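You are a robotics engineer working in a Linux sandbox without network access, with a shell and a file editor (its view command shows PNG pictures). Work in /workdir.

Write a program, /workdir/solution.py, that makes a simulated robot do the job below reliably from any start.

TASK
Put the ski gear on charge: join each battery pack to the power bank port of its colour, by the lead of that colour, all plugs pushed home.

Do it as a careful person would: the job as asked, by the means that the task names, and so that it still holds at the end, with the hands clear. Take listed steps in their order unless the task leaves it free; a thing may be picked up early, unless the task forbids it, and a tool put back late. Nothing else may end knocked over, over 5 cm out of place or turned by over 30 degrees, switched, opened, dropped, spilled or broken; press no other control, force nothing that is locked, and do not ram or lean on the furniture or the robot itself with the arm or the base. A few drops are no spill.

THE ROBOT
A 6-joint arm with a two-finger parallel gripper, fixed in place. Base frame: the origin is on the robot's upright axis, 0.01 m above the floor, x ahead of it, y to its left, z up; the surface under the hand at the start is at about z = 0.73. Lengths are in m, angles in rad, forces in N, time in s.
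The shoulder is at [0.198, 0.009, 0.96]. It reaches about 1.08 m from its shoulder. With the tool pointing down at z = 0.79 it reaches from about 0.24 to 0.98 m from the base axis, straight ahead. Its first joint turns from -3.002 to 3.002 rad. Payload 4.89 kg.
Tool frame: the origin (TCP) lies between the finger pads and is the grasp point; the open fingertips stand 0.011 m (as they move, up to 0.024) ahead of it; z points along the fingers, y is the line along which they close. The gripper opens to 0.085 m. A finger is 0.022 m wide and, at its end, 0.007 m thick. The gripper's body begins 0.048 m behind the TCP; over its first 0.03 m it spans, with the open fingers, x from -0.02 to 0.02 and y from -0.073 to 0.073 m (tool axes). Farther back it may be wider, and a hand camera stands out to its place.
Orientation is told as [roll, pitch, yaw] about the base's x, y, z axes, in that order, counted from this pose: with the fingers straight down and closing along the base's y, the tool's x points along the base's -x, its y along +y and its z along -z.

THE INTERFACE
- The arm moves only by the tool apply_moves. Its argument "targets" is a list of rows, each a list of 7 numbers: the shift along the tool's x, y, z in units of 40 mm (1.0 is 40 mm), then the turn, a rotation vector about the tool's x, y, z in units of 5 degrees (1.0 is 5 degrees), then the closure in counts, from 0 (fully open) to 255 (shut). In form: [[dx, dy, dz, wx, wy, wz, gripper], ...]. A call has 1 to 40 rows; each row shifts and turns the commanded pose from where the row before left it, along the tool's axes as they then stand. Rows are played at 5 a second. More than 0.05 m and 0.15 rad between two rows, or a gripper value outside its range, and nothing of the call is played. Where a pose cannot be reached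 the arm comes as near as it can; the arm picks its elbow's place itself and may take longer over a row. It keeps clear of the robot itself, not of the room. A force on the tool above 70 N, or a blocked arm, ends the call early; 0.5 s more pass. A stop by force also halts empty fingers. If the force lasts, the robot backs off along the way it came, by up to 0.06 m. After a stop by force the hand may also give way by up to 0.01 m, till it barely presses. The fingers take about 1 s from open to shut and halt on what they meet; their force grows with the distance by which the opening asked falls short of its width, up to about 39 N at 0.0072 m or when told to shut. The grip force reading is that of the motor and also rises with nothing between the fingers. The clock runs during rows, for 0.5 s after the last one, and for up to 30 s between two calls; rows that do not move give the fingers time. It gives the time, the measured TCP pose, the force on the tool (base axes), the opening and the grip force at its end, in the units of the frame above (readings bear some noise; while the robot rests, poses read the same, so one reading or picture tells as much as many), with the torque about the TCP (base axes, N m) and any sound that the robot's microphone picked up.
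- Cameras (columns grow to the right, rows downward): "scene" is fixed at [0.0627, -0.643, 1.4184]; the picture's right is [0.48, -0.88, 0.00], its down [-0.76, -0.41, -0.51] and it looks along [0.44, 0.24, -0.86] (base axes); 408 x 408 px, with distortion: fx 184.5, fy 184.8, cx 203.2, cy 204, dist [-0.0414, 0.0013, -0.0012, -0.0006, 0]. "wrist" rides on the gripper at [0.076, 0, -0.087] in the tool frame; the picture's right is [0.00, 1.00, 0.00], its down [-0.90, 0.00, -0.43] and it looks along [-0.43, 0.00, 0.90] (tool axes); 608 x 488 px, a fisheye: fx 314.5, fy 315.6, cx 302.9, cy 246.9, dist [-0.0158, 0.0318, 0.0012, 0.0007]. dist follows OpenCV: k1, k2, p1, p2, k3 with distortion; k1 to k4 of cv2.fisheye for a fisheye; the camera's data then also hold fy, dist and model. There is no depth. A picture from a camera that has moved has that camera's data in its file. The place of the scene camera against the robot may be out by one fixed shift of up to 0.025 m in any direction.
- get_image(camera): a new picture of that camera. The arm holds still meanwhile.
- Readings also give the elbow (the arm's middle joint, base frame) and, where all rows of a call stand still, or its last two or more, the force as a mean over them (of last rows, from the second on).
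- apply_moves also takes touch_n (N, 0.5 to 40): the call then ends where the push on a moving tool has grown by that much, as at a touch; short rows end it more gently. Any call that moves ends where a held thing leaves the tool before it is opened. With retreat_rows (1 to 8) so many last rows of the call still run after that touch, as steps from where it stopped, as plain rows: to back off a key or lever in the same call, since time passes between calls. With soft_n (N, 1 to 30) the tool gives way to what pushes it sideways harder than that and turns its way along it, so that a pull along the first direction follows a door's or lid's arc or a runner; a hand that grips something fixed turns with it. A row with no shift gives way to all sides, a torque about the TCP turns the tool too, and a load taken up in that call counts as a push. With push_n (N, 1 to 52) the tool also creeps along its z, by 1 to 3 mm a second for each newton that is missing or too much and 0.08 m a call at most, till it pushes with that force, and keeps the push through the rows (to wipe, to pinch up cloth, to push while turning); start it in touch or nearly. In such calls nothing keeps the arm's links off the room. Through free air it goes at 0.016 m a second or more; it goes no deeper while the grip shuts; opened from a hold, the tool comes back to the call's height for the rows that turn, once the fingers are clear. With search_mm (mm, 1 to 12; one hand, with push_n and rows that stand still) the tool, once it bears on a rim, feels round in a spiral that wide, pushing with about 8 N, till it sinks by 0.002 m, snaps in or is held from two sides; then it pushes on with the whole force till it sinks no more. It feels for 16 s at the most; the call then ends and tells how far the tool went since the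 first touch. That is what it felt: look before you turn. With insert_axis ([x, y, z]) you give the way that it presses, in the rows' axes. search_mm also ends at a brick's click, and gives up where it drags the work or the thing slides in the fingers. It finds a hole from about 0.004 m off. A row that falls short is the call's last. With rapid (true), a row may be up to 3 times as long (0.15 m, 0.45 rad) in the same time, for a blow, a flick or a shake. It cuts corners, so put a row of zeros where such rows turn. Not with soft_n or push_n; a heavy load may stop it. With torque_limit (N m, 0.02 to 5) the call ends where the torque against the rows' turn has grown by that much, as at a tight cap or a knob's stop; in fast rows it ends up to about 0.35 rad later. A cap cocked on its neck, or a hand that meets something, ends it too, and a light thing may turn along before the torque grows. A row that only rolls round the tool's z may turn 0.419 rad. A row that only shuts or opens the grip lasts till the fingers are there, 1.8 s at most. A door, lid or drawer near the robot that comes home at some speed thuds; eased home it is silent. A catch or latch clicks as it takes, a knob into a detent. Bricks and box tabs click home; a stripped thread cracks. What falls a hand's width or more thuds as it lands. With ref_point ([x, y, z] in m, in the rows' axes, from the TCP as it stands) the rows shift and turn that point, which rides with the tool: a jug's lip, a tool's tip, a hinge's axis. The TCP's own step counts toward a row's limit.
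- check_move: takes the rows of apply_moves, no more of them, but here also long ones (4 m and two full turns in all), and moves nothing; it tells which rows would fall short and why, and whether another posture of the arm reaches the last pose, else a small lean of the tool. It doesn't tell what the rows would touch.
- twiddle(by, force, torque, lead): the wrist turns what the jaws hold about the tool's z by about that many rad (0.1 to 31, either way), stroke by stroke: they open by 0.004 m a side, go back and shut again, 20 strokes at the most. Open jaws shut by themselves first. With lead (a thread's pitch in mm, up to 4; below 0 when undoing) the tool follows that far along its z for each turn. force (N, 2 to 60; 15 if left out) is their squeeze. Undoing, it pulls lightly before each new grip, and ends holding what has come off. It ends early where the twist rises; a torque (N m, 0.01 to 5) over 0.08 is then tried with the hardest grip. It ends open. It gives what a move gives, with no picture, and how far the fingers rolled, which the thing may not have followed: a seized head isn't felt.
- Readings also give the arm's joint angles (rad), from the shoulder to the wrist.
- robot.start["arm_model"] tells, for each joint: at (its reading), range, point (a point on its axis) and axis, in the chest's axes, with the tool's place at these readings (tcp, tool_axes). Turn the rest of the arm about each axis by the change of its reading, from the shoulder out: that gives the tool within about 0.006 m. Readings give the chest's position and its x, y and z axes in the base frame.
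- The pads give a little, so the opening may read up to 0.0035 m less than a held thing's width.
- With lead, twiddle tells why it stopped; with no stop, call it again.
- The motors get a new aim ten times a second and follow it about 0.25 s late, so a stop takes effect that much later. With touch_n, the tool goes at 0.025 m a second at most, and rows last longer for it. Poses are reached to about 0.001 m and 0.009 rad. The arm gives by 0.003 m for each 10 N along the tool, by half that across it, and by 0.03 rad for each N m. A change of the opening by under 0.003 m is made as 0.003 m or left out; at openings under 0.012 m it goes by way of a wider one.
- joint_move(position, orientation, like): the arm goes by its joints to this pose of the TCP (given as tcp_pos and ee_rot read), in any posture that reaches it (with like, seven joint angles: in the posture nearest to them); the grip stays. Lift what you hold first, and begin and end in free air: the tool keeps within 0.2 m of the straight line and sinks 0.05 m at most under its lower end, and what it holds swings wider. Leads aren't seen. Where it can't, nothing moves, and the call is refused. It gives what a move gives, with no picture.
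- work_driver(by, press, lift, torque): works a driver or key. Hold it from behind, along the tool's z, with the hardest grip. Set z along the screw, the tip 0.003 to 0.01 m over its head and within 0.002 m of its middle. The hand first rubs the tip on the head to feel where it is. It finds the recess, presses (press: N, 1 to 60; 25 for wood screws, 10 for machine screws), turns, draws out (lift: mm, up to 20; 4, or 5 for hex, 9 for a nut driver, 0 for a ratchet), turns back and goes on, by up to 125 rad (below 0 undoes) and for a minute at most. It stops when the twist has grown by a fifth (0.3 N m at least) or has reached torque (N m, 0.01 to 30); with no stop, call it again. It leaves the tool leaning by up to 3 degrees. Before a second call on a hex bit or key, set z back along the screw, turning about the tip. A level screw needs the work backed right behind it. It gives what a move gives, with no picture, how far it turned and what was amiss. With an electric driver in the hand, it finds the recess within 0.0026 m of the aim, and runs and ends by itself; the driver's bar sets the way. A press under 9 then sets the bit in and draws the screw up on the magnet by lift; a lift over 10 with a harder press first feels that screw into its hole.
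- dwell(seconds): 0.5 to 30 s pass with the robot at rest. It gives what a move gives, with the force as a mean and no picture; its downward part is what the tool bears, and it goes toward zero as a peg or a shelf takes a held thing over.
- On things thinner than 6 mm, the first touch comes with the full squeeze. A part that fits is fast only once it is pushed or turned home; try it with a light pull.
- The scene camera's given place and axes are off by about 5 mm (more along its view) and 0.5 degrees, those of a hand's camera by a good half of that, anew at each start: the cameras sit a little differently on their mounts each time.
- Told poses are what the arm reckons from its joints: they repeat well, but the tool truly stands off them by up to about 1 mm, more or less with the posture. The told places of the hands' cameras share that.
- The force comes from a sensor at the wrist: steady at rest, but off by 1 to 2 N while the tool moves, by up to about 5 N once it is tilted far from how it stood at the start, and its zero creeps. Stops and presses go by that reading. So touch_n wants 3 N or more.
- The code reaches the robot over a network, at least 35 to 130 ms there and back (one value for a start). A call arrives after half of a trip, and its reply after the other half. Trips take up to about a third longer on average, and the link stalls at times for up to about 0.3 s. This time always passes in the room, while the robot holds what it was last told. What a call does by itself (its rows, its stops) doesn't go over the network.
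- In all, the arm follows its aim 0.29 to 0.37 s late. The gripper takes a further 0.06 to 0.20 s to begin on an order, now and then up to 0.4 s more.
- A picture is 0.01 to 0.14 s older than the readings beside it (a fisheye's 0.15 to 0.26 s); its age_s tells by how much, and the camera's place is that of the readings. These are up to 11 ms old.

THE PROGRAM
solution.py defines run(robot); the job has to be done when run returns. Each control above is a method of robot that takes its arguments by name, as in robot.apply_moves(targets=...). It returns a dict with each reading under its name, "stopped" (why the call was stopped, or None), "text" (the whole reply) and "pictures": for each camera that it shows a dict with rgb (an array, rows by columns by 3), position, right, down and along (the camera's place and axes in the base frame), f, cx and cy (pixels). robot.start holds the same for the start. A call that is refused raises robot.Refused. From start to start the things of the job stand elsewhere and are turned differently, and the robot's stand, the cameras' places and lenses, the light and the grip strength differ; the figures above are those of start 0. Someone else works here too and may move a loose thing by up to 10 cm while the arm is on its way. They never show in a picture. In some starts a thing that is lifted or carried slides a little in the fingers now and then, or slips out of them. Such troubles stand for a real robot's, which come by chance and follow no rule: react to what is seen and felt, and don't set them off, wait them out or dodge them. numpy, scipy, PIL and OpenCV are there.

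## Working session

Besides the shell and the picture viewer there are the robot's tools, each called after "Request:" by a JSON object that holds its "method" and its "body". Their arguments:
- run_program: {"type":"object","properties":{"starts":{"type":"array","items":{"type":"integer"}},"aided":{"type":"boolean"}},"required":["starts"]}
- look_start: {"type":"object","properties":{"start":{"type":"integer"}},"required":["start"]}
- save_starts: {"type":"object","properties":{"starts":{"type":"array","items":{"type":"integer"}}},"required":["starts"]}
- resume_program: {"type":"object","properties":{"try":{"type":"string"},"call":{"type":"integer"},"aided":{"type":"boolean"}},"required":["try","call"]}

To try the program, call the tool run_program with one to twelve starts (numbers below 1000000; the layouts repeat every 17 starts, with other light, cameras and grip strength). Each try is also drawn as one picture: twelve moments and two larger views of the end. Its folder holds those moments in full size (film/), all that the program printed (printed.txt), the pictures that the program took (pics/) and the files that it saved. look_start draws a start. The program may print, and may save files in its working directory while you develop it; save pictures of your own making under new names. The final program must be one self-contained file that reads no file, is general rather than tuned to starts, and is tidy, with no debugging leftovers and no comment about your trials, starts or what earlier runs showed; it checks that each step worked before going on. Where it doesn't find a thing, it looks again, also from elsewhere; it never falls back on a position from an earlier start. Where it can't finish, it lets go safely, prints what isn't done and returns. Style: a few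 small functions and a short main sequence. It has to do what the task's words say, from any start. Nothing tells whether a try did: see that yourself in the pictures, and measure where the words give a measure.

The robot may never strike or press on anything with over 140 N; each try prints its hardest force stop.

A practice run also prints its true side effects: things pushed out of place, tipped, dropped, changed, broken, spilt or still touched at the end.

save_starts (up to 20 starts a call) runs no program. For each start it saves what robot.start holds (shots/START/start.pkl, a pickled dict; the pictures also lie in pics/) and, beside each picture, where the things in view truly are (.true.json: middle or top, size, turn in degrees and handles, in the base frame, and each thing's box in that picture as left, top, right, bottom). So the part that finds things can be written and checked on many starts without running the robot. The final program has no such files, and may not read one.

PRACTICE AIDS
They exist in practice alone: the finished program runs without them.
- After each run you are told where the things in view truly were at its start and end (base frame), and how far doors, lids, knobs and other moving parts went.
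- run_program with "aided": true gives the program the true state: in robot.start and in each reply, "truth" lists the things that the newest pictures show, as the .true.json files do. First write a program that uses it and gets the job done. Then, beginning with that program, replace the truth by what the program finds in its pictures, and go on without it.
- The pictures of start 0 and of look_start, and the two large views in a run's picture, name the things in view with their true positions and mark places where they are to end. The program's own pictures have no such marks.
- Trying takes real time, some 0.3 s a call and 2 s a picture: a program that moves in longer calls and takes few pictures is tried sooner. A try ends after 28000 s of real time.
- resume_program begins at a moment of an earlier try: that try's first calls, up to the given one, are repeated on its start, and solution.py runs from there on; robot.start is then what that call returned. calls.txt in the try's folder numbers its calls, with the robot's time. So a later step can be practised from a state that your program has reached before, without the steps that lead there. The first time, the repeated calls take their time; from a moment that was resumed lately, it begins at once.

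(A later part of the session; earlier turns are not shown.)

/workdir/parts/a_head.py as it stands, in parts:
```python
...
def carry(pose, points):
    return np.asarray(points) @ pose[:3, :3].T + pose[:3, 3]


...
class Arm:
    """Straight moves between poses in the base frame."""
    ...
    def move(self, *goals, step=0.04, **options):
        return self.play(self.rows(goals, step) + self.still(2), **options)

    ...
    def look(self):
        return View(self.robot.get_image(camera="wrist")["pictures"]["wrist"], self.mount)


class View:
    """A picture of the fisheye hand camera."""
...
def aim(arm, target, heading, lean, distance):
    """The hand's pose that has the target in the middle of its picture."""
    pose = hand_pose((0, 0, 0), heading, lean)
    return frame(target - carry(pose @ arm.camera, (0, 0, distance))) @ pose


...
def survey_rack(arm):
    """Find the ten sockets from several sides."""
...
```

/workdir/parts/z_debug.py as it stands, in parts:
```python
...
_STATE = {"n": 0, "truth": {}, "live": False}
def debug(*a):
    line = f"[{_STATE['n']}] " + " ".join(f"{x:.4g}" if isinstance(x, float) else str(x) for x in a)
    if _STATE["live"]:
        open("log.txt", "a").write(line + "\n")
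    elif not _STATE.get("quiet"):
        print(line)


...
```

Request:
{"method": "resume_program", "body": {"try": "007_start4", "call": 29, "aided": true}}

```text
start 4: the program ran to its end; ended at 89 s after 44 calls; force stops 0; side effects: gear lead blue usb is still touched; picture: runs/008_start4/film.png
truly, at the start (base frame, m): red charging lead middle [0.433, -0.541, 0.744]; red flat plug middle [0.415, -0.641, 0.747], turned 157.0 degrees; red round plug middle [0.373, -0.623, 0.747], turned 157.0 degrees; orange charging lead middle [0.565, -0.609, 0.744]; orange flat plug middle [0.536, -0.707, 0.747], turned 151.0 degrees; orange round plug middle [0.496, -0.684, 0.747], turned 151.0 degrees; yellow charging lead middle [0.287, -0.527, 0.744]; yellow flat plug middle [0.322, -0.622, 0.747], turned -173.0 degrees; yellow round plug middle [0.277, -0.628, 0.747], turned -173.0 degrees; blue charging lead middle [0.173, -0.525, 0.744]; blue flat plug middle [0.199, -0.623, 0.747], turned -178.0 degrees; blue round plug middle [0.153, -0.625, 0.747], turned -178.0 degrees; green charging lead middle [0.1, -0.47, 0.744]; green flat plug middle [0.095, -0.571, 0.747], turned 164.0 degrees; green round plug middle [0.051, -0.558, 0.747], turned 164.0 degrees; forest scene leaflet middle [0.107, -0.849, 0.874], turned -14.0 degrees
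truly, at the end (base frame, m): red charging lead middle [0.433, -0.541, 0.744]; red flat plug middle [0.415, -0.641, 0.747], turned 157.0 degrees; red round plug middle [0.373, -0.623, 0.747], turned 157.0 degrees; orange charging lead middle [0.565, -0.609, 0.744]; orange flat plug middle [0.536, -0.707, 0.747], turned 151.0 degrees; orange round plug middle [0.496, -0.684, 0.747], turned 151.0 degrees; yellow charging lead middle [0.287, -0.527, 0.744]; yellow flat plug middle [0.322, -0.622, 0.747], turned -173.0 degrees; yellow round plug middle [0.277, -0.628, 0.747], turned -173.0 degrees; blue charging lead middle [0.187, -0.549, 0.755]; blue flat plug middle [0.167, -0.656, 0.786], turned 166.0 degrees; blue round plug middle [0.153, -0.625, 0.747], turned -178.0 degrees; green charging lead middle [0.1, -0.47, 0.744]; green flat plug middle [0.095, -0.571, 0.747], turned 164.0 degrees; green round plug middle [0.051, -0.558, 0.747], turned 164.0 degrees; forest scene leaflet middle [0.107, -0.849, 0.874], turned -14.0 degrees
```

```bash
cd /workdir; grep -v '|' runs/008*/log.txt
```

```text
[2] step (0, 2, 0) pos [-0.01  2.16  0.2 ] rot [0. 0. 0.] F [-0.07 -0.02 -0.34] 
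[3] step (0, 2, 0) pos [-0.03  4.32  0.1 ] rot [0. 0. 0.] F [-0.25 -0.24  0.01] 
[4] step (0, 2, 0) pos [ 0.05  5.68 -0.1 ] rot [-0.11 -0.    0.11] F [-0.68 -1.41 -0.73] 
[5] step (0, 2, 0) pos [0.13 6.62 0.  ] rot [-0.17 -0.    0.11] F [-0.41 -4.31 -0.5 ] 
[6] step (0, 2, 0) pos [-0.07  7.4   0.1 ] rot [-0.29 -0.    0.11] F [-0.45 -6.89 -0.08] 
[7] step (0, 1, np.float64(-0.3)) pos [-0.04  7.71  0.2 ] rot [-0.4  -0.    0.11] F [-0.23 -9.14  0.3 ] 
[8] step (0, 1, np.float64(-0.3)) pos [-0.09  7.91  0.2 ] rot [-0.52 -0.    0.11] F [ -0.02 -12.     0.96] 
[9] step (0, 1, np.float64(-0.3)) pos [0.14 9.09 0.  ] rot [-0.4  -0.    0.11] F [  0.13 -12.75   3.1 ] 
[10] step (0, 1, np.float64(-0.3)) pos [-0.01  9.68  0.2 ] rot [-0.4  -0.    0.11] F [  0.16 -14.56   3.65] 
[11] true [  1.51 -19.97   0.93] 166 90
[12] step (0, 1, np.float64(-0.3)) pos [-0.01  9.68  0.2 ] rot [-0.52 -0.1   0.07] F [  0.17 -15.99   4.03] 
[13] step (0, 1, np.float64(-0.3)) pos [ 0.2 12.2 -0.1] rot [-0.29  0.36  0.  ] F [  1.12 -16.08   5.36] 
[14] step (0, 1, np.float64(-0.3)) pos [ 0.21 14.26  0.  ] rot [-0.06  0.36  0.06] F [ -0.03 -10.62   4.97] snap
[15] step (0, 1, np.float64(-0.3)) pos [ 0.21 14.26  0.  ] rot [-0.23  0.36  0.06] F [  0.22 -13.67   5.48] 
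[16] true [  1.29 -14.88   0.93] 166 90
[17] step (0, 1, np.float64(-0.3)) pos [ 0.18 14.36  0.  ] rot [-0.29  0.26  0.01] F [  0.42 -16.94   5.97] 
[18] step (0, 1, np.float64(-0.3)) pos [ 0.18 14.36  0.  ] rot [-0.29  0.15 -0.04] F [  3.11 -20.69   8.24] 
[19] step (0, 1, np.float64(-0.3)) pos [ 0.16 14.45 -0.1 ] rot [-0.52  0.15 -0.04] F [  3.62 -23.31   8.93] 
[20] step (0, 1, np.float64(-0.3)) pos [ 0.14 14.55 -0.1 ] rot [-0.57  0.05 -0.09] F [  3.74 -26.26   9.41] 
[21] true [  1.29 -14.88  -0.07] 166 90
[22] step (0, 1, np.float64(-0.3)) pos [ 0.11 14.65 -0.2 ] rot [-0.8   0.05 -0.09] F [  3.83 -29.11   9.96] 
[23] step (0, 1, np.float64(-0.3)) pos [ 0.09 14.75 -0.2 ] rot [-0.97  0.1   0.05] F [  3.94 -32.01  10.34] 
[24] true [  1.29 -14.88  -0.07] 166 90
[25] step (0, -1, 0.3) pos [ 0.09 14.75 -0.2 ] rot [-0.97  0.1  -0.07] F [  3.74 -29.49  10.01] 
[26] step (0, -1, 0.3) pos [ 0.09 14.75 -0.2 ] rot [-0.97  0.1  -0.07] F [  3.6  -26.45   9.63] 
[27] step (0, -1, 0.3) pos [ 0.11 14.65 -0.3 ] rot [-0.92  0.15 -0.04] F [  3.43 -23.44   9.15] 
[28] step (0, -1, 0.3) pos [ 0.21 14.67 -0.3 ] rot [-0.8   0.26  0.01] F [  0.53 -19.53   6.74] 
[29] true [  1.29 -14.88  -0.07] 166 90
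[30] step (0, -1, 0.3) pos [ 0.11 14.65 -0.3 ] rot [-0.69  0.21 -0.02] F [  2.77 -16.89   6.33] 
[31] step (0, -1, 0.3) pos [ 0.23 14.58 -0.4 ] rot [-0.52  0.26  0.01] F [  0.24 -13.64   5.64] 
[32] step (0, -1, 0.3) pos [ 0.26 14.48 -0.4 ] rot [-0.4   0.36  0.06] F [ -0.28 -10.21   3.28] 
[33] step (0, -1, 0.3) pos [ 0.26 14.48 -0.5 ] rot [-0.29  0.36  0.06] F [-0.37 -7.31  2.61] 
[34] true [  1.29 -14.88  -0.07] 166 91
[35] step (0, -1, 0.3) pos [ 0.3  14.28 -0.6 ] rot [-0.11  0.36  0.  ] F [-0.52 -4.34  2.09] 
[36] step (0, -1, 0.3) pos [ 0.3  14.28 -0.6 ] rot [-0.11  0.36  0.  ] F [-0.58 -0.5   0.14] 
[37] step (0, -1, 0.3) pos [ 0.33 14.19 -0.7 ] rot [0.11 0.36 0.  ] F [-0.45  3.23 -0.18] 
[38] step (0, -1, 0.3) pos [ 0.35 14.09 -0.8 ] rot [0.29 0.36 0.  ] F [-0.69  6.43 -0.53] 
[39] true [  1.29 -14.88  -0.07] 166 91
[40] step (0, -1, 0.3) pos [ 0.35 14.09 -0.8 ] rot [0.29 0.36 0.  ] F [-0.98 10.03 -2.67] 
[41] step (0, -1, 0.3) pos [ 0.38 13.99 -0.8 ] rot [ 0.4   0.41 -0.03] F [-1.15 12.98 -3.39] 
[42] step (0, -1, 0.3) pos [ 0.34 12.03 -0.8 ] rot [0.23 0.36 0.  ] F [-0.79 11.6  -2.98] 
[43] step (0, -1, 0.3) pos [ 0.37 11.93 -0.9 ] rot [0.4  0.41 0.03] F [-0.97 12.67 -3.56] 
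[44] true [  0.79 -17.06  -0.07] 166 91
[44] real 58.52 cpu 0.2295
```

```bash
cd /workdir; cat > dev/masks.py <<'E'
import sys; sys.path.insert(0,'.')
import pickle,numpy as np,cv2,glob,solution as S
PAL={'blue':(255,80,0),'green':(0,200,0),'yellow':(0,255,255),'orange':(0,140,255),'red':(0,0,220)}
out=[]
for a in sys.argv[1:]:
    d,n=a.split(':'); d=glob.glob('runs/'+d)[0]
    f=sorted(glob.glob(d+'/v*.pkl'))[int(n)] if int(n)<0 else f'{d}/v{int(n):04d}.pkl'
    v=S.View(pickle.load(open(f,'rb'))['pic']); im=v.rgb[...,::-1].astype(np.uint8); m=(im.mean(2,keepdims=True)*0.25+0*im).astype(np.uint8)
    for c,k in v.masks.items(): m[k]=PAL[c]
    out.append(cv2.resize(np.hstack([im,m]),None,fx=.7,fy=.7,interpolation=cv2.INTER_AREA))
if len(out)%2: out.append(out[0]*0)
cv2.imwrite('dev/a.png',np.vstack([np.hstack(out[i:i+2]) for i in range(0,len(out),2)]))
E
python3 dev/masks.py '006_start0:-1' '006_start19:-1' '006_start4:-1' '007*:159' '007*:98' '007*:132' '006_start19:18' '006_start0:8'
```

```text
(no output)
```

View /workdir/dev/a.png

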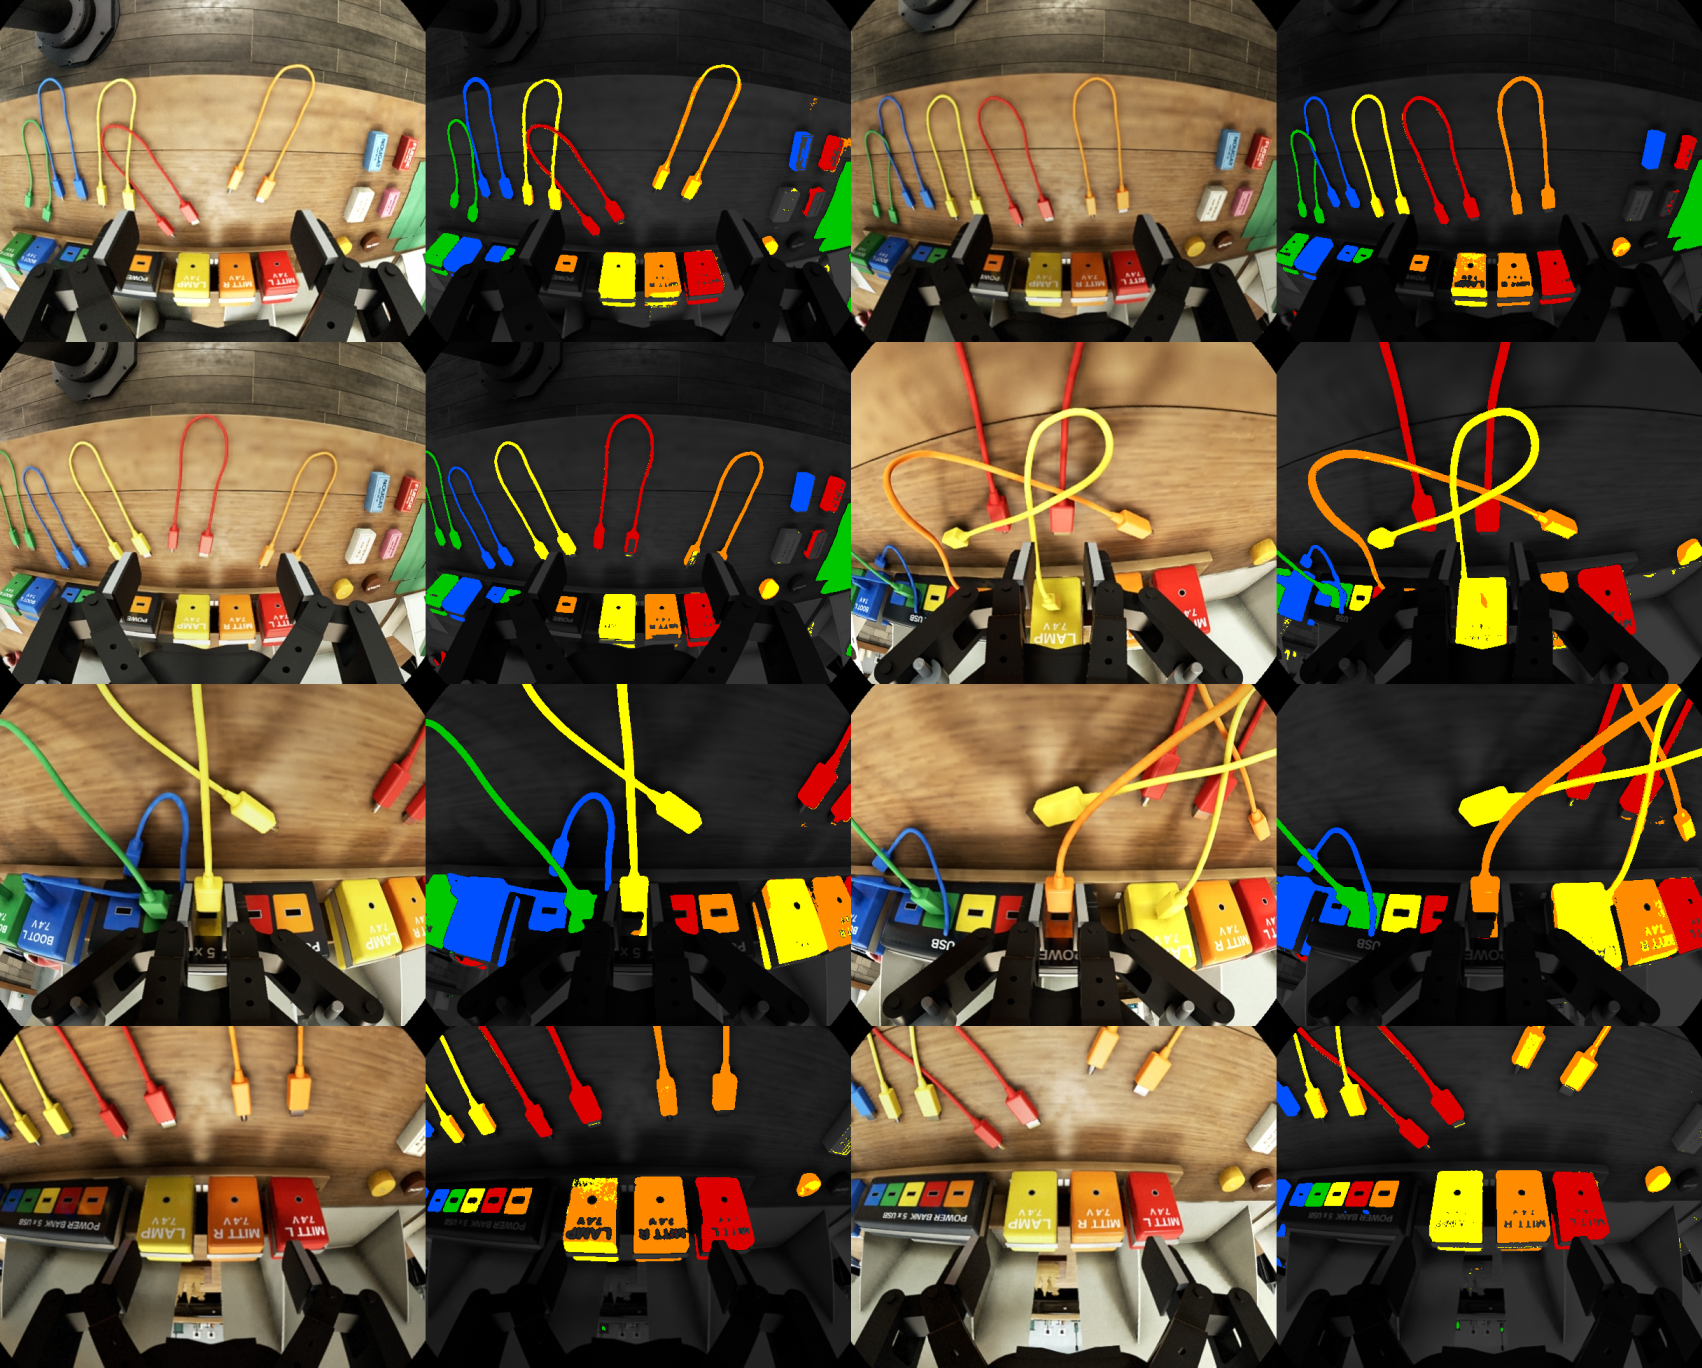

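```bash
cd /workdir; cat > parts/x1.py <<'E'


def run(robot):
    arm = Arm(robot)
    try:
        rack, sockets = survey_rack(arm)
    except Failed as e:
        debug("FAILED", e); return
    _pickle.dump((rack, sockets, arm.mount), open("rack.pkl", "wb"))
    heading = np.arctan2(rack[1, 0], rack[0, 0])
    for x in (0.15, -0.15):
        arm.move(aim(arm, carry(rack, (x, -0.11, -0.045)), heading, 0.0, 0.27)); arm.look()
    for c, lean in (("orange", 0.45), ("red", 0.1), ("yellow", 0.45), ("blue", 0.1)):
        t = _STATE["truth"][c + " flat plug"]
        arm.move(aim(arm, np.array(t["centre"]), heading, lean, 0.19)); arm.look()
E
cat parts/a_head.py parts/x1.py parts/z_debug.py > solution.py
```

```text
(no output)
```

Request:
{"method": "run_program", "body": {"starts": [1,2,3,5,6,9,10,11,13,14], "aided": true}}

```text
start 1: the program ran to its end; ended at 41 s after 32 calls; force stops 0; side effects: none; picture: runs/009_start1/film.png
truly, at the start (base frame, m): red charging lead middle [0.553, -0.497, 0.748]; red flat plug middle [0.583, -0.594, 0.751], turned -176.0 degrees; red round plug middle [0.537, -0.597, 0.752], turned -176.0 degrees; orange charging lead middle [0.737, -0.543, 0.748]; orange flat plug middle [0.725, -0.644, 0.751], turned 160.0 degrees; orange round plug middle [0.681, -0.629, 0.752], turned 160.0 degrees; yellow charging lead middle [0.462, -0.506, 0.748]; yellow flat plug middle [0.496, -0.601, 0.751], turned -173.0 degrees; yellow round plug middle [0.451, -0.607, 0.752], turned -173.0 degrees; blue charging lead middle [0.364, -0.52, 0.749]; blue flat plug middle [0.375, -0.621, 0.751], turned 174.0 degrees; blue round plug middle [0.329, -0.616, 0.752], turned 174.0 degrees; green charging lead middle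 [0.355, -0.458, 0.749]; green flat plug middle [0.302, -0.545, 0.752], turned 134.0 degrees; green round plug middle [0.268, -0.512, 0.752], turned 135.0 degrees
truly, at the end (base frame, m): red charging lead middle [0.553, -0.497, 0.748]; red flat plug middle [0.583, -0.594, 0.751], turned -176.0 degrees; red round plug middle [0.537, -0.597, 0.752], turned -176.0 degrees; orange charging lead middle [0.737, -0.543, 0.748]; orange flat plug middle [0.725, -0.644, 0.751], turned 160.0 degrees; orange round plug middle [0.681, -0.629, 0.752], turned 160.0 degrees; yellow charging lead middle [0.462, -0.506, 0.748]; yellow flat plug middle [0.496, -0.601, 0.751], turned -173.0 degrees; yellow round plug middle [0.451, -0.607, 0.752], turned -173.0 degrees; blue charging lead middle [0.364, -0.52, 0.749]; blue flat plug middle [0.375, -0.621, 0.751], turned 174.0 degrees; blue round plug middle [0.329, -0.616, 0.752], turned 174.0 degrees; green charging lead middle [0.355, -0.458, 0.749]; green flat plug middle [0.302, -0.545, 0.752], turned 134.0 degrees; green round plug middle [0.268, -0.512, 0.752], turned 135.0 degrees; forest scene leaflet middle [0.337, -0.852, 0.878], turned -5.0 degrees

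start 2: the program ran to its end; ended at 39 s after 32 calls; force stops 0; side effects: none; picture: runs/009_start2/film.png
truly, at the start (base frame, m): red charging lead middle [0.462, -0.641, 0.75]; red flat plug middle [0.499, -0.736, 0.753], turned -172.0 degrees; red round plug middle [0.454, -0.743, 0.753], turned -172.0 degrees; orange charging lead middle [0.58, -0.635, 0.75]; orange flat plug middle [0.61, -0.732, 0.753], turned -175.0 degrees; orange round plug middle [0.564, -0.736, 0.753], turned -175.0 degrees; yellow charging lead middle [0.376, -0.626, 0.75]; yellow flat plug middle [0.396, -0.726, 0.753], turned 179.0 degrees; yellow round plug middle [0.35, -0.725, 0.753], turned 179.0 degrees; blue charging lead middle [0.282, -0.605, 0.751]; blue flat plug middle [0.307, -0.705, 0.753], turned -177.0 degrees; blue round plug middle [0.264, -0.703, 0.754], turned -177.0 degrees; green charging lead middle [0.218, -0.639, 0.752]; green flat plug middle [0.202, -0.738, 0.753], turned 161.0 degrees; green round plug middle [0.159, -0.724, 0.753], turned 159.0 degrees
truly, at the end (base frame, m): red charging lead middle [0.462, -0.641, 0.75]; red flat plug middle [0.499, -0.736, 0.753], turned -172.0 degrees; red round plug middle [0.454, -0.743, 0.753], turned -172.0 degrees; orange charging lead middle [0.58, -0.635, 0.75]; orange flat plug middle [0.61, -0.732, 0.753], turned -175.0 degrees; orange round plug middle [0.564, -0.736, 0.753], turned -175.0 degrees; yellow charging lead middle [0.376, -0.626, 0.75]; yellow flat plug middle [0.396, -0.726, 0.753], turned 179.0 degrees; yellow round plug middle [0.35, -0.725, 0.753], turned 179.0 degrees; blue charging lead middle [0.282, -0.605, 0.751]; blue flat plug middle [0.307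, -0.705, 0.753], turned -177.0 degrees; blue round plug middle [0.264, -0.703, 0.754], turned -177.0 degrees; green charging lead middle [0.218, -0.639, 0.752]; green flat plug middle [0.202, -0.738, 0.753], turned 161.0 degrees; green round plug middle [0.159, -0.724, 0.753], turned 159.0 degrees; forest scene leaflet middle [0.241, -0.974, 0.88], turned -6.0 degrees

start 3: the program ran to its end; ended at 36 s after 32 calls; force stops 0; side effects: none; picture: runs/009_start3/film.png
truly, at the start (base frame, m): red charging lead middle [0.569, -0.524, 0.733]; red flat plug middle [0.625, -0.609, 0.736], turned -160.0 degrees; red round plug middle [0.581, -0.625, 0.736], turned -160.0 degrees; orange charging lead middle [0.665, -0.451, 0.733]; orange flat plug middle [0.7, -0.547, 0.736], turned -173.0 degrees; orange round plug middle [0.654, -0.553, 0.736], turned -173.0 degrees; yellow charging lead middle [0.438, -0.511, 0.735]; yellow flat plug middle [0.509, -0.571, 0.736], turned -149.0 degrees; yellow round plug middle [0.479, -0.612, 0.736], turned -153.0 degrees; blue charging lead middle [0.409, -0.524, 0.733]; blue flat plug middle [0.425, -0.624, 0.736], turned 180.0 degrees; blue round plug middle [0.379, -0.621, 0.736], turned 176.0 degrees; green charging lead middle [0.303, -0.508, 0.733]; green flat plug middle [0.3, -0.61, 0.736], turned 165.0 degrees; green round plug middle [0.255, -0.598, 0.736], turned 165.0 degrees
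truly, at the end (base frame, m): red charging lead middle [0.569, -0.524, 0.733]; red flat plug middle [0.625, -0.609, 0.736], turned -160.0 degrees; red round plug middle [0.581, -0.625, 0.736], turned -160.0 degrees; orange charging lead middle [0.665, -0.451, 0.733]; orange flat plug middle [0.7, -0.547, 0.736], turned -173.0 degrees; orange round plug middle [0.654, -0.553, 0.736], turned -173.0 degrees; yellow charging lead middle [0.438, -0.511, 0.735]; yellow flat plug middle [0.509, -0.571, 0.736], turned -149.0 degrees; yellow round plug middle [0.479, -0.612, 0.736], turned -153.0 degrees; blue charging lead middle [0.409, -0.524, 0.733]; blue flat plug middle [0.425, -0.624, 0.736], turned 180.0 degrees; blue round plug middle [0.379, -0.621, 0.736], turned 176.0 degrees; green charging lead middle [0.303, -0.508, 0.733]; green flat plug middle [0.3, -0.61, 0.736], turned 165.0 degrees; green round plug middle [0.255, -0.598, 0.736], turned 165.0 degrees; forest scene leaflet middle [0.41, -0.886, 0.863], turned 9.0 degrees

start 5: the program ran to its end; ended at 37 s after 32 calls; force stops 0; side effects: none; picture: runs/009_start5/film.png
truly, at the start (base frame, m): red charging lead middle [0.422, -0.474, 0.738]; red flat plug middle [0.42, -0.575, 0.741], turned 166.0 degrees; red round plug middle [0.375, -0.564, 0.742], turned 166.0 degrees; orange charging lead middle [0.586, -0.544, 0.738]; orange flat plug middle [0.54, -0.635, 0.741], turned 140.0 degrees; orange round plug middle [0.505, -0.605, 0.742], turned 140.0 degrees; yellow charging lead middle [0.283, -0.511, 0.738]; yellow flat plug middle [0.295, -0.609, 0.741], turned -180.0 degrees; yellow round plug middle [0.249, -0.61, 0.742], turned -180.0 degrees; blue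 charging lead middle [0.219, -0.422, 0.739]; blue flat plug middle [0.247, -0.525, 0.741], turned -175.0 degrees; blue round plug middle [0.202, -0.516, 0.742], turned -175.0 degrees; green charging lead middle [0.162, -0.423, 0.739]; green flat plug middle [0.156, -0.522, 0.741], turned 163.0 degrees; green round plug middle [0.111, -0.514, 0.742], turned 162.0 degrees; forest scene leaflet middle [0.123, -0.813, 0.869], turned -13.0 degrees
truly, at the end (base frame, m): red charging lead middle [0.422, -0.474, 0.738]; red flat plug middle [0.42, -0.575, 0.741], turned 166.0 degrees; red round plug middle [0.375, -0.564, 0.742], turned 166.0 degrees; orange charging lead middle [0.586, -0.544, 0.738]; orange flat plug middle [0.54, -0.635, 0.741], turned 140.0 degrees; orange round plug middle [0.505, -0.605, 0.742], turned 140.0 degrees; yellow charging lead middle [0.283, -0.511, 0.738]; yellow flat plug middle [0.295, -0.609, 0.741], turned -180.0 degrees; yellow round plug middle [0.249, -0.61, 0.742], turned -180.0 degrees; blue charging lead middle [0.219, -0.422, 0.739]; blue flat plug middle [0.247, -0.525, 0.741], turned -175.0 degrees; blue round plug middle [0.202, -0.516, 0.742], turned -175.0 degrees; green charging lead middle [0.162, -0.423, 0.739]; green flat plug middle [0.156, -0.522, 0.741], turned 163.0 degrees; green round plug middle [0.111, -0.514, 0.742], turned 162.0 degrees; forest scene leaflet middle [0.123, -0.813, 0.869], turned -13.0 degrees

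start 6: the program ran to its end; ended at 39 s after 32 calls; force stops 0; side effects: none; picture: runs/009_start6/film.png
truly, at the start (base frame, m): red charging lead middle [0.43, -0.494, 0.733]; red flat plug middle [0.456, -0.592, 0.737], turned -179.0 degrees; red round plug middle [0.41, -0.594, 0.737], turned -179.0 degrees; orange charging lead middle [0.509, -0.563, 0.734]; orange flat plug middle [0.534, -0.662, 0.737], turned -179.0 degrees; orange round plug middle [0.488, -0.663, 0.737], turned -179.0 degrees; yellow charging lead middle [0.352, -0.51, 0.734]; yellow flat plug middle [0.356, -0.611, 0.737], turned 169.0 degrees; yellow round plug middle [0.311, -0.603, 0.737], turned 169.0 degrees; blue charging lead middle [0.177, -0.531, 0.734]; blue flat plug middle [0.237, -0.605, 0.737], turned -162.0 degrees; blue round plug middle [0.197, -0.637, 0.737], turned -155.0 degrees; green charging lead middle [0.146, -0.511, 0.734]; green flat plug middle [0.146, -0.613, 0.737], turned 170.0 degrees; green round plug middle [0.102, -0.602, 0.737], turned 168.0 degrees; carousel post middle [-0.127, -0.689, 0.811], turned 173.0 degrees
truly, at the end (base frame, m): red charging lead middle [0.43, -0.494, 0.733]; red flat plug middle [0.456, -0.592, 0.737], turned -179.0 degrees; red round plug middle [0.41, -0.594, 0.737], turned -179.0 degrees; orange charging lead middle [0.509, -0.563, 0.734]; orange flat plug middle [0.534, -0.662, 0.737], turned -179.0 degrees; orange round plug middle [0.488, -0.663, 0.737], turned -179.0 degrees; yellow charging lead middle [0.352, -0.51, 0.734]; yellow flat plug middle [0.356, -0.611, 0.737], turned 169.0 degrees; yellow round plug middle [0.311, -0.603, 0.737], turned 169.0 degrees; blue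 charging lead middle [0.177, -0.531, 0.734]; blue flat plug middle [0.237, -0.605, 0.737], turned -162.0 degrees; blue round plug middle [0.197, -0.637, 0.737], turned -155.0 degrees; green charging lead middle [0.146, -0.511, 0.734]; green flat plug middle [0.146, -0.613, 0.737], turned 170.0 degrees; green round plug middle [0.102, -0.602, 0.737], turned 168.0 degrees; forest scene leaflet middle [0.184, -0.877, 0.864], turned -7.0 degrees

start 9: the program ran to its end; ended at 39 s after 32 calls; force stops 0; side effects: none; picture: runs/009_start9/film.png
truly, at the start (base frame, m): red charging lead middle [0.427, -0.692, 0.751]; red flat plug middle [0.443, -0.793, 0.754], turned 176.0 degrees; red round plug middle [0.397, -0.79, 0.754], turned 176.0 degrees; orange charging lead middle [0.511, -0.705, 0.751]; orange flat plug middle [0.544, -0.801, 0.754], turned -174.0 degrees; orange round plug middle [0.498, -0.806, 0.754], turned -174.0 degrees; yellow charging lead middle [0.313, -0.657, 0.751]; yellow flat plug middle [0.336, -0.756, 0.754], turned -179.0 degrees; yellow round plug middle [0.29, -0.757, 0.754], turned -179.0 degrees; blue charging lead middle [0.213, -0.598, 0.751]; blue flat plug middle [0.216, -0.7, 0.754], turned 169.0 degrees; blue round plug middle [0.171, -0.691, 0.754], turned 169.0 degrees; green charging lead middle [0.091, -0.59, 0.751]; green flat plug middle [0.094, -0.692, 0.754], turned 169.0 degrees; green round plug middle [0.049, -0.683, 0.754], turned 169.0 degrees; carousel post middle [-0.153, -0.743, 0.828], turned 167.0 degrees
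truly, at the end (base frame, m): red charging lead middle [0.427, -0.692, 0.751]; red flat plug middle [0.443, -0.793, 0.754], turned 176.0 degrees; red round plug middle [0.397, -0.79, 0.754], turned 176.0 degrees; orange charging lead middle [0.511, -0.705, 0.751]; orange flat plug middle [0.544, -0.801, 0.754], turned -174.0 degrees; orange round plug middle [0.498, -0.806, 0.754], turned -174.0 degrees; yellow charging lead middle [0.313, -0.657, 0.751]; yellow flat plug middle [0.336, -0.756, 0.754], turned -179.0 degrees; yellow round plug middle [0.29, -0.757, 0.754], turned -179.0 degrees; blue charging lead middle [0.213, -0.598, 0.751]; blue flat plug middle [0.216, -0.7, 0.754], turned 169.0 degrees; blue round plug middle [0.171, -0.691, 0.754], turned 169.0 degrees; green charging lead middle [0.091, -0.59, 0.751]; green flat plug middle [0.094, -0.692, 0.754], turned 169.0 degrees; green round plug middle [0.049, -0.683, 0.754], turned 169.0 degrees; forest scene leaflet middle [0.138, -0.961, 0.881], turned -13.0 degrees

start 10: the program ran to its end; ended at 39 s after 34 calls; force stops 0; side effects: none; picture: runs/009_start10/film.png
truly, at the start (base frame, m): red charging lead middle [0.674, -0.37, 0.738]; red flat plug middle [0.674, -0.473, 0.739], turned 165.0 degrees; red round plug middle [0.63, -0.46, 0.74], turned 171.0 degrees; orange charging lead middle [0.696, -0.364, 0.738]; orange round plug middle [0.753, -0.453, 0.74], turned -135.0 degrees; yellow charging lead middle [0.545, -0.395, 0.736]; yellow flat plug middle [0.576, -0.492, 0.739], turned -175.0 degrees; yellow round plug middle [0.53, -0.496, 0.74], turned -175.0 degrees; blue charging lead middle [0.436, -0.393, 0.736]; blue flat plug middle [0.472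, -0.489, 0.739], turned -172.0 degrees; blue round plug middle [0.426, -0.495, 0.74], turned -172.0 degrees; green charging lead middle [0.321, -0.46, 0.736]; green flat plug middle [0.345, -0.559, 0.739], turned -179.0 degrees; green round plug middle [0.299, -0.56, 0.74], turned -179.0 degrees
truly, at the end (base frame, m): red charging lead middle [0.674, -0.37, 0.738]; red flat plug middle [0.674, -0.473, 0.739], turned 165.0 degrees; red round plug middle [0.63, -0.46, 0.74], turned 171.0 degrees; orange charging lead middle [0.696, -0.364, 0.738]; orange flat plug middle [0.78, -0.413, 0.739], turned -139.0 degrees; orange round plug middle [0.753, -0.453, 0.74], turned -135.0 degrees; yellow charging lead middle [0.545, -0.395, 0.736]; yellow flat plug middle [0.576, -0.492, 0.739], turned -175.0 degrees; yellow round plug middle [0.53, -0.496, 0.74], turned -175.0 degrees; blue charging lead middle [0.436, -0.393, 0.736]; blue flat plug middle [0.472, -0.489, 0.739], turned -172.0 degrees; blue round plug middle [0.426, -0.495, 0.74], turned -172.0 degrees; green charging lead middle [0.321, -0.46, 0.736]; green flat plug middle [0.345, -0.559, 0.739], turned -179.0 degrees; green round plug middle [0.299, -0.56, 0.74], turned -179.0 degrees; forest scene leaflet middle [0.494, -0.76, 0.866], turned 12.0 degrees

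start 11: the program ran to its end; ended at 43 s after 32 calls; force stops 0; side effects: none; picture: runs/009_start11/film.png
truly, at the start (base frame, m): red charging lead middle [0.364, -0.634, 0.746]; red flat plug middle [0.373, -0.735, 0.749], turned 172.0 degrees; red round plug middle [0.327, -0.729, 0.75], turned 172.0 degrees; orange charging lead middle [0.498, -0.725, 0.746]; orange flat plug middle [0.514, -0.825, 0.749], turned 176.0 degrees; orange round plug middle [0.468, -0.823, 0.75], turned 176.0 degrees; yellow charging lead middle [0.282, -0.659, 0.746]; yellow flat plug middle [0.282, -0.76, 0.749], turned 167.0 degrees; yellow round plug middle [0.237, -0.75, 0.75], turned 167.0 degrees; blue charging lead middle [0.176, -0.657, 0.746]; blue flat plug middle [0.171, -0.749, 0.749], turned 175.0 degrees; blue round plug middle [0.126, -0.746, 0.75], turned 175.0 degrees; green charging lead middle [0.253, -0.568, 0.744]; green flat plug middle [0.23, -0.667, 0.749], turned 154.0 degrees; green round plug middle [0.189, -0.647, 0.75], turned 154.0 degrees; carousel post middle [-0.199, -0.782, 0.823], turned 168.0 degrees
truly, at the end (base frame, m): red charging lead middle [0.364, -0.634, 0.746]; red flat plug middle [0.373, -0.735, 0.749], turned 172.0 degrees; red round plug middle [0.327, -0.729, 0.75], turned 172.0 degrees; orange charging lead middle [0.498, -0.725, 0.746]; orange flat plug middle [0.514, -0.825, 0.749], turned 176.0 degrees; orange round plug middle [0.468, -0.823, 0.75], turned 176.0 degrees; yellow charging lead middle [0.282, -0.659, 0.746]; yellow flat plug middle [0.282, -0.76, 0.749], turned 167.0 degrees; yellow round plug middle [0.237, -0.75, 0.75], turned 167.0 degrees; blue charging lead middle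 [0.176, -0.657, 0.746]; blue flat plug middle [0.171, -0.749, 0.749], turned 175.0 degrees; blue round plug middle [0.126, -0.746, 0.75], turned 175.0 degrees; green charging lead middle [0.253, -0.568, 0.744]; green flat plug middle [0.23, -0.667, 0.749], turned 154.0 degrees; green round plug middle [0.189, -0.647, 0.75], turned 154.0 degrees; forest scene leaflet middle [0.098, -0.993, 0.876], turned -12.0 degrees

start 13: the program ran to its end; ended at 40 s after 32 calls; force stops 0; side effects: none; picture: runs/009_start13/film.png
truly, at the start (base frame, m): red charging lead middle [0.503, -0.468, 0.736]; red flat plug middle [0.522, -0.568, 0.739], turned 178.0 degrees; red round plug middle [0.476, -0.567, 0.74], turned 178.0 degrees; orange charging lead middle [0.682, -0.544, 0.736]; yellow charging lead middle [0.482, -0.544, 0.737]; yellow flat plug middle [0.522, -0.64, 0.739], turned -178.0 degrees; yellow round plug middle [0.476, -0.642, 0.74], turned -178.0 degrees; blue charging lead middle [0.414, -0.503, 0.736]; blue flat plug middle [0.391, -0.602, 0.739], turned 154.0 degrees; blue round plug middle [0.349, -0.582, 0.74], turned 154.0 degrees; green charging lead middle [0.239, -0.5, 0.736]; green flat plug middle [0.267, -0.598, 0.739], turned -177.0 degrees; green round plug middle [0.221, -0.6, 0.74], turned -177.0 degrees
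truly, at the end (base frame, m): red charging lead middle [0.503, -0.468, 0.736]; red flat plug middle [0.522, -0.568, 0.739], turned 178.0 degrees; red round plug middle [0.476, -0.567, 0.74], turned 178.0 degrees; orange charging lead middle [0.682, -0.544, 0.736]; orange flat plug middle [0.723, -0.637, 0.739], turned -170.0 degrees; orange round plug middle [0.678, -0.646, 0.74], turned -170.0 degrees; yellow charging lead middle [0.482, -0.544, 0.737]; yellow flat plug middle [0.522, -0.64, 0.739], turned -178.0 degrees; yellow round plug middle [0.476, -0.642, 0.74], turned -178.0 degrees; blue charging lead middle [0.414, -0.503, 0.736]; blue flat plug middle [0.391, -0.602, 0.739], turned 154.0 degrees; blue round plug middle [0.349, -0.582, 0.74], turned 154.0 degrees; green charging lead middle [0.239, -0.5, 0.736]; green flat plug middle [0.267, -0.598, 0.739], turned -177.0 degrees; green round plug middle [0.221, -0.6, 0.74], turned -177.0 degrees; forest scene leaflet middle [0.35, -0.873, 0.867], turned -3.0 degrees

start 14: the program ran to its end; ended at 38 s after 32 calls; force stops 0; side effects: none; picture: runs/009_start14/film.png
truly, at the start (base frame, m): red charging lead middle [0.313, -0.586, 0.747]; red flat plug middle [0.372, -0.669, 0.75], turned -158.0 degrees; red round plug middle [0.329, -0.686, 0.751], turned -157.0 degrees; orange charging lead middle [0.522, -0.611, 0.747]; orange flat plug middle [0.48, -0.704, 0.75], turned 143.0 degrees; orange round plug middle [0.443, -0.676, 0.751], turned 143.0 degrees; yellow charging lead middle [0.292, -0.643, 0.748]; yellow flat plug middle [0.295, -0.745, 0.75], turned 169.0 degrees; yellow round plug middle [0.25, -0.736, 0.751], turned 169.0 degrees; blue charging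 lead middle [0.193, -0.629, 0.747]; blue flat plug middle [0.203, -0.73, 0.75], turned 173.0 degrees; blue round plug middle [0.158, -0.725, 0.751], turned 173.0 degrees; green charging lead middle [0.118, -0.557, 0.747]; green flat plug middle [0.116, -0.658, 0.75], turned 166.0 degrees; green round plug middle [0.071, -0.647, 0.751], turned 166.0 degrees
truly, at the end (base frame, m): red charging lead middle [0.313, -0.586, 0.747]; red flat plug middle [0.372, -0.669, 0.75], turned -158.0 degrees; red round plug middle [0.329, -0.686, 0.751], turned -157.0 degrees; orange charging lead middle [0.522, -0.611, 0.747]; orange flat plug middle [0.48, -0.704, 0.75], turned 143.0 degrees; orange round plug middle [0.443, -0.676, 0.751], turned 143.0 degrees; yellow charging lead middle [0.292, -0.643, 0.748]; yellow flat plug middle [0.295, -0.745, 0.75], turned 169.0 degrees; yellow round plug middle [0.25, -0.736, 0.751], turned 169.0 degrees; blue charging lead middle [0.193, -0.629, 0.747]; blue flat plug middle [0.203, -0.73, 0.75], turned 173.0 degrees; blue round plug middle [0.158, -0.725, 0.751], turned 173.0 degrees; green charging lead middle [0.118, -0.557, 0.747]; green flat plug middle [0.116, -0.658, 0.75], turned 166.0 degrees; green round plug middle [0.071, -0.647, 0.751], turned 166.0 degrees; forest scene leaflet middle [0.104, -0.964, 0.877], turned -11.0 degrees
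```

```bash
cd /workdir; grep -E ' ba |FAIL|real|reach' runs/009*/log.txt | cut -c1-200
```

```text
runs/009_start1/log.txt:[20] ba 54 0.3281 2.151 [-0.91  0.84  1.5   3.77  0.73 -1.44]
runs/009_start1/log.txt:[32] real 36.76 cpu 1.267
runs/009_start10/log.txt:[22] ba 54 10.47 102 [-0.87 -2.02 -0.   -1.86  0.84 -1.46]
runs/009_start10/log.txt:[34] real 38.54 cpu 1.202
runs/009_start11/log.txt:[20] ba 50 0.1865 0.604 [-3.38  1.33  2.42 -0.23  0.21  1.05]
runs/009_start11/log.txt:[32] real 39.61 cpu 1.076
runs/009_start13/log.txt:[20] ba 56 0.2137 1.263 [-0.13  3.21  7.58 -4.63 -0.83 -0.19]
runs/009_start13/log.txt:[32] real 39.07 cpu 1.087
runs/009_start14/log.txt:[20] ba 54 0.1726 0.7098 [0.79 0.39 0.4  0.12 4.68 1.41]
runs/009_start14/log.txt:[32] real 36.93 cpu 1.392
runs/009_start2/log.txt:[20] ba 56 0.304 1.188 [ 2.49 -0.13  0.13  0.26 -0.69  0.33]
runs/009_start2/log.txt:[32] real 35.47 cpu 1.266
runs/009_start3/log.txt:[20] ba 55 0.1306 0.5416 [-0.43  1.98 -0.61  6.5  -0.5   0.79]
runs/009_start3/log.txt:[32] real 36.06 cpu 1.258
runs/009_start5/log.txt:[20] ba 53 0.1516 0.4204 [ 1.59 -2.23  2.15  2.48 -2.63  1.6 ]
runs/009_start5/log.txt:[32] real 36.82 cpu 1.035
runs/009_start6/log.txt:[20] ba 53 0.1222 0.4355 [ 0.73  1.54 -2.61  3.97 -0.71  2.18]
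runs/009_start6/log.txt:[32] real 38.36 cpu 1.122
runs/009_start9/log.txt:[20] ba 52 12.87 110 [ 1.09  0.81 -0.14  0.07 -1.59 -3.81]
runs/009_start9/log.txt:[32] real 35.67 cpu 1.287
```

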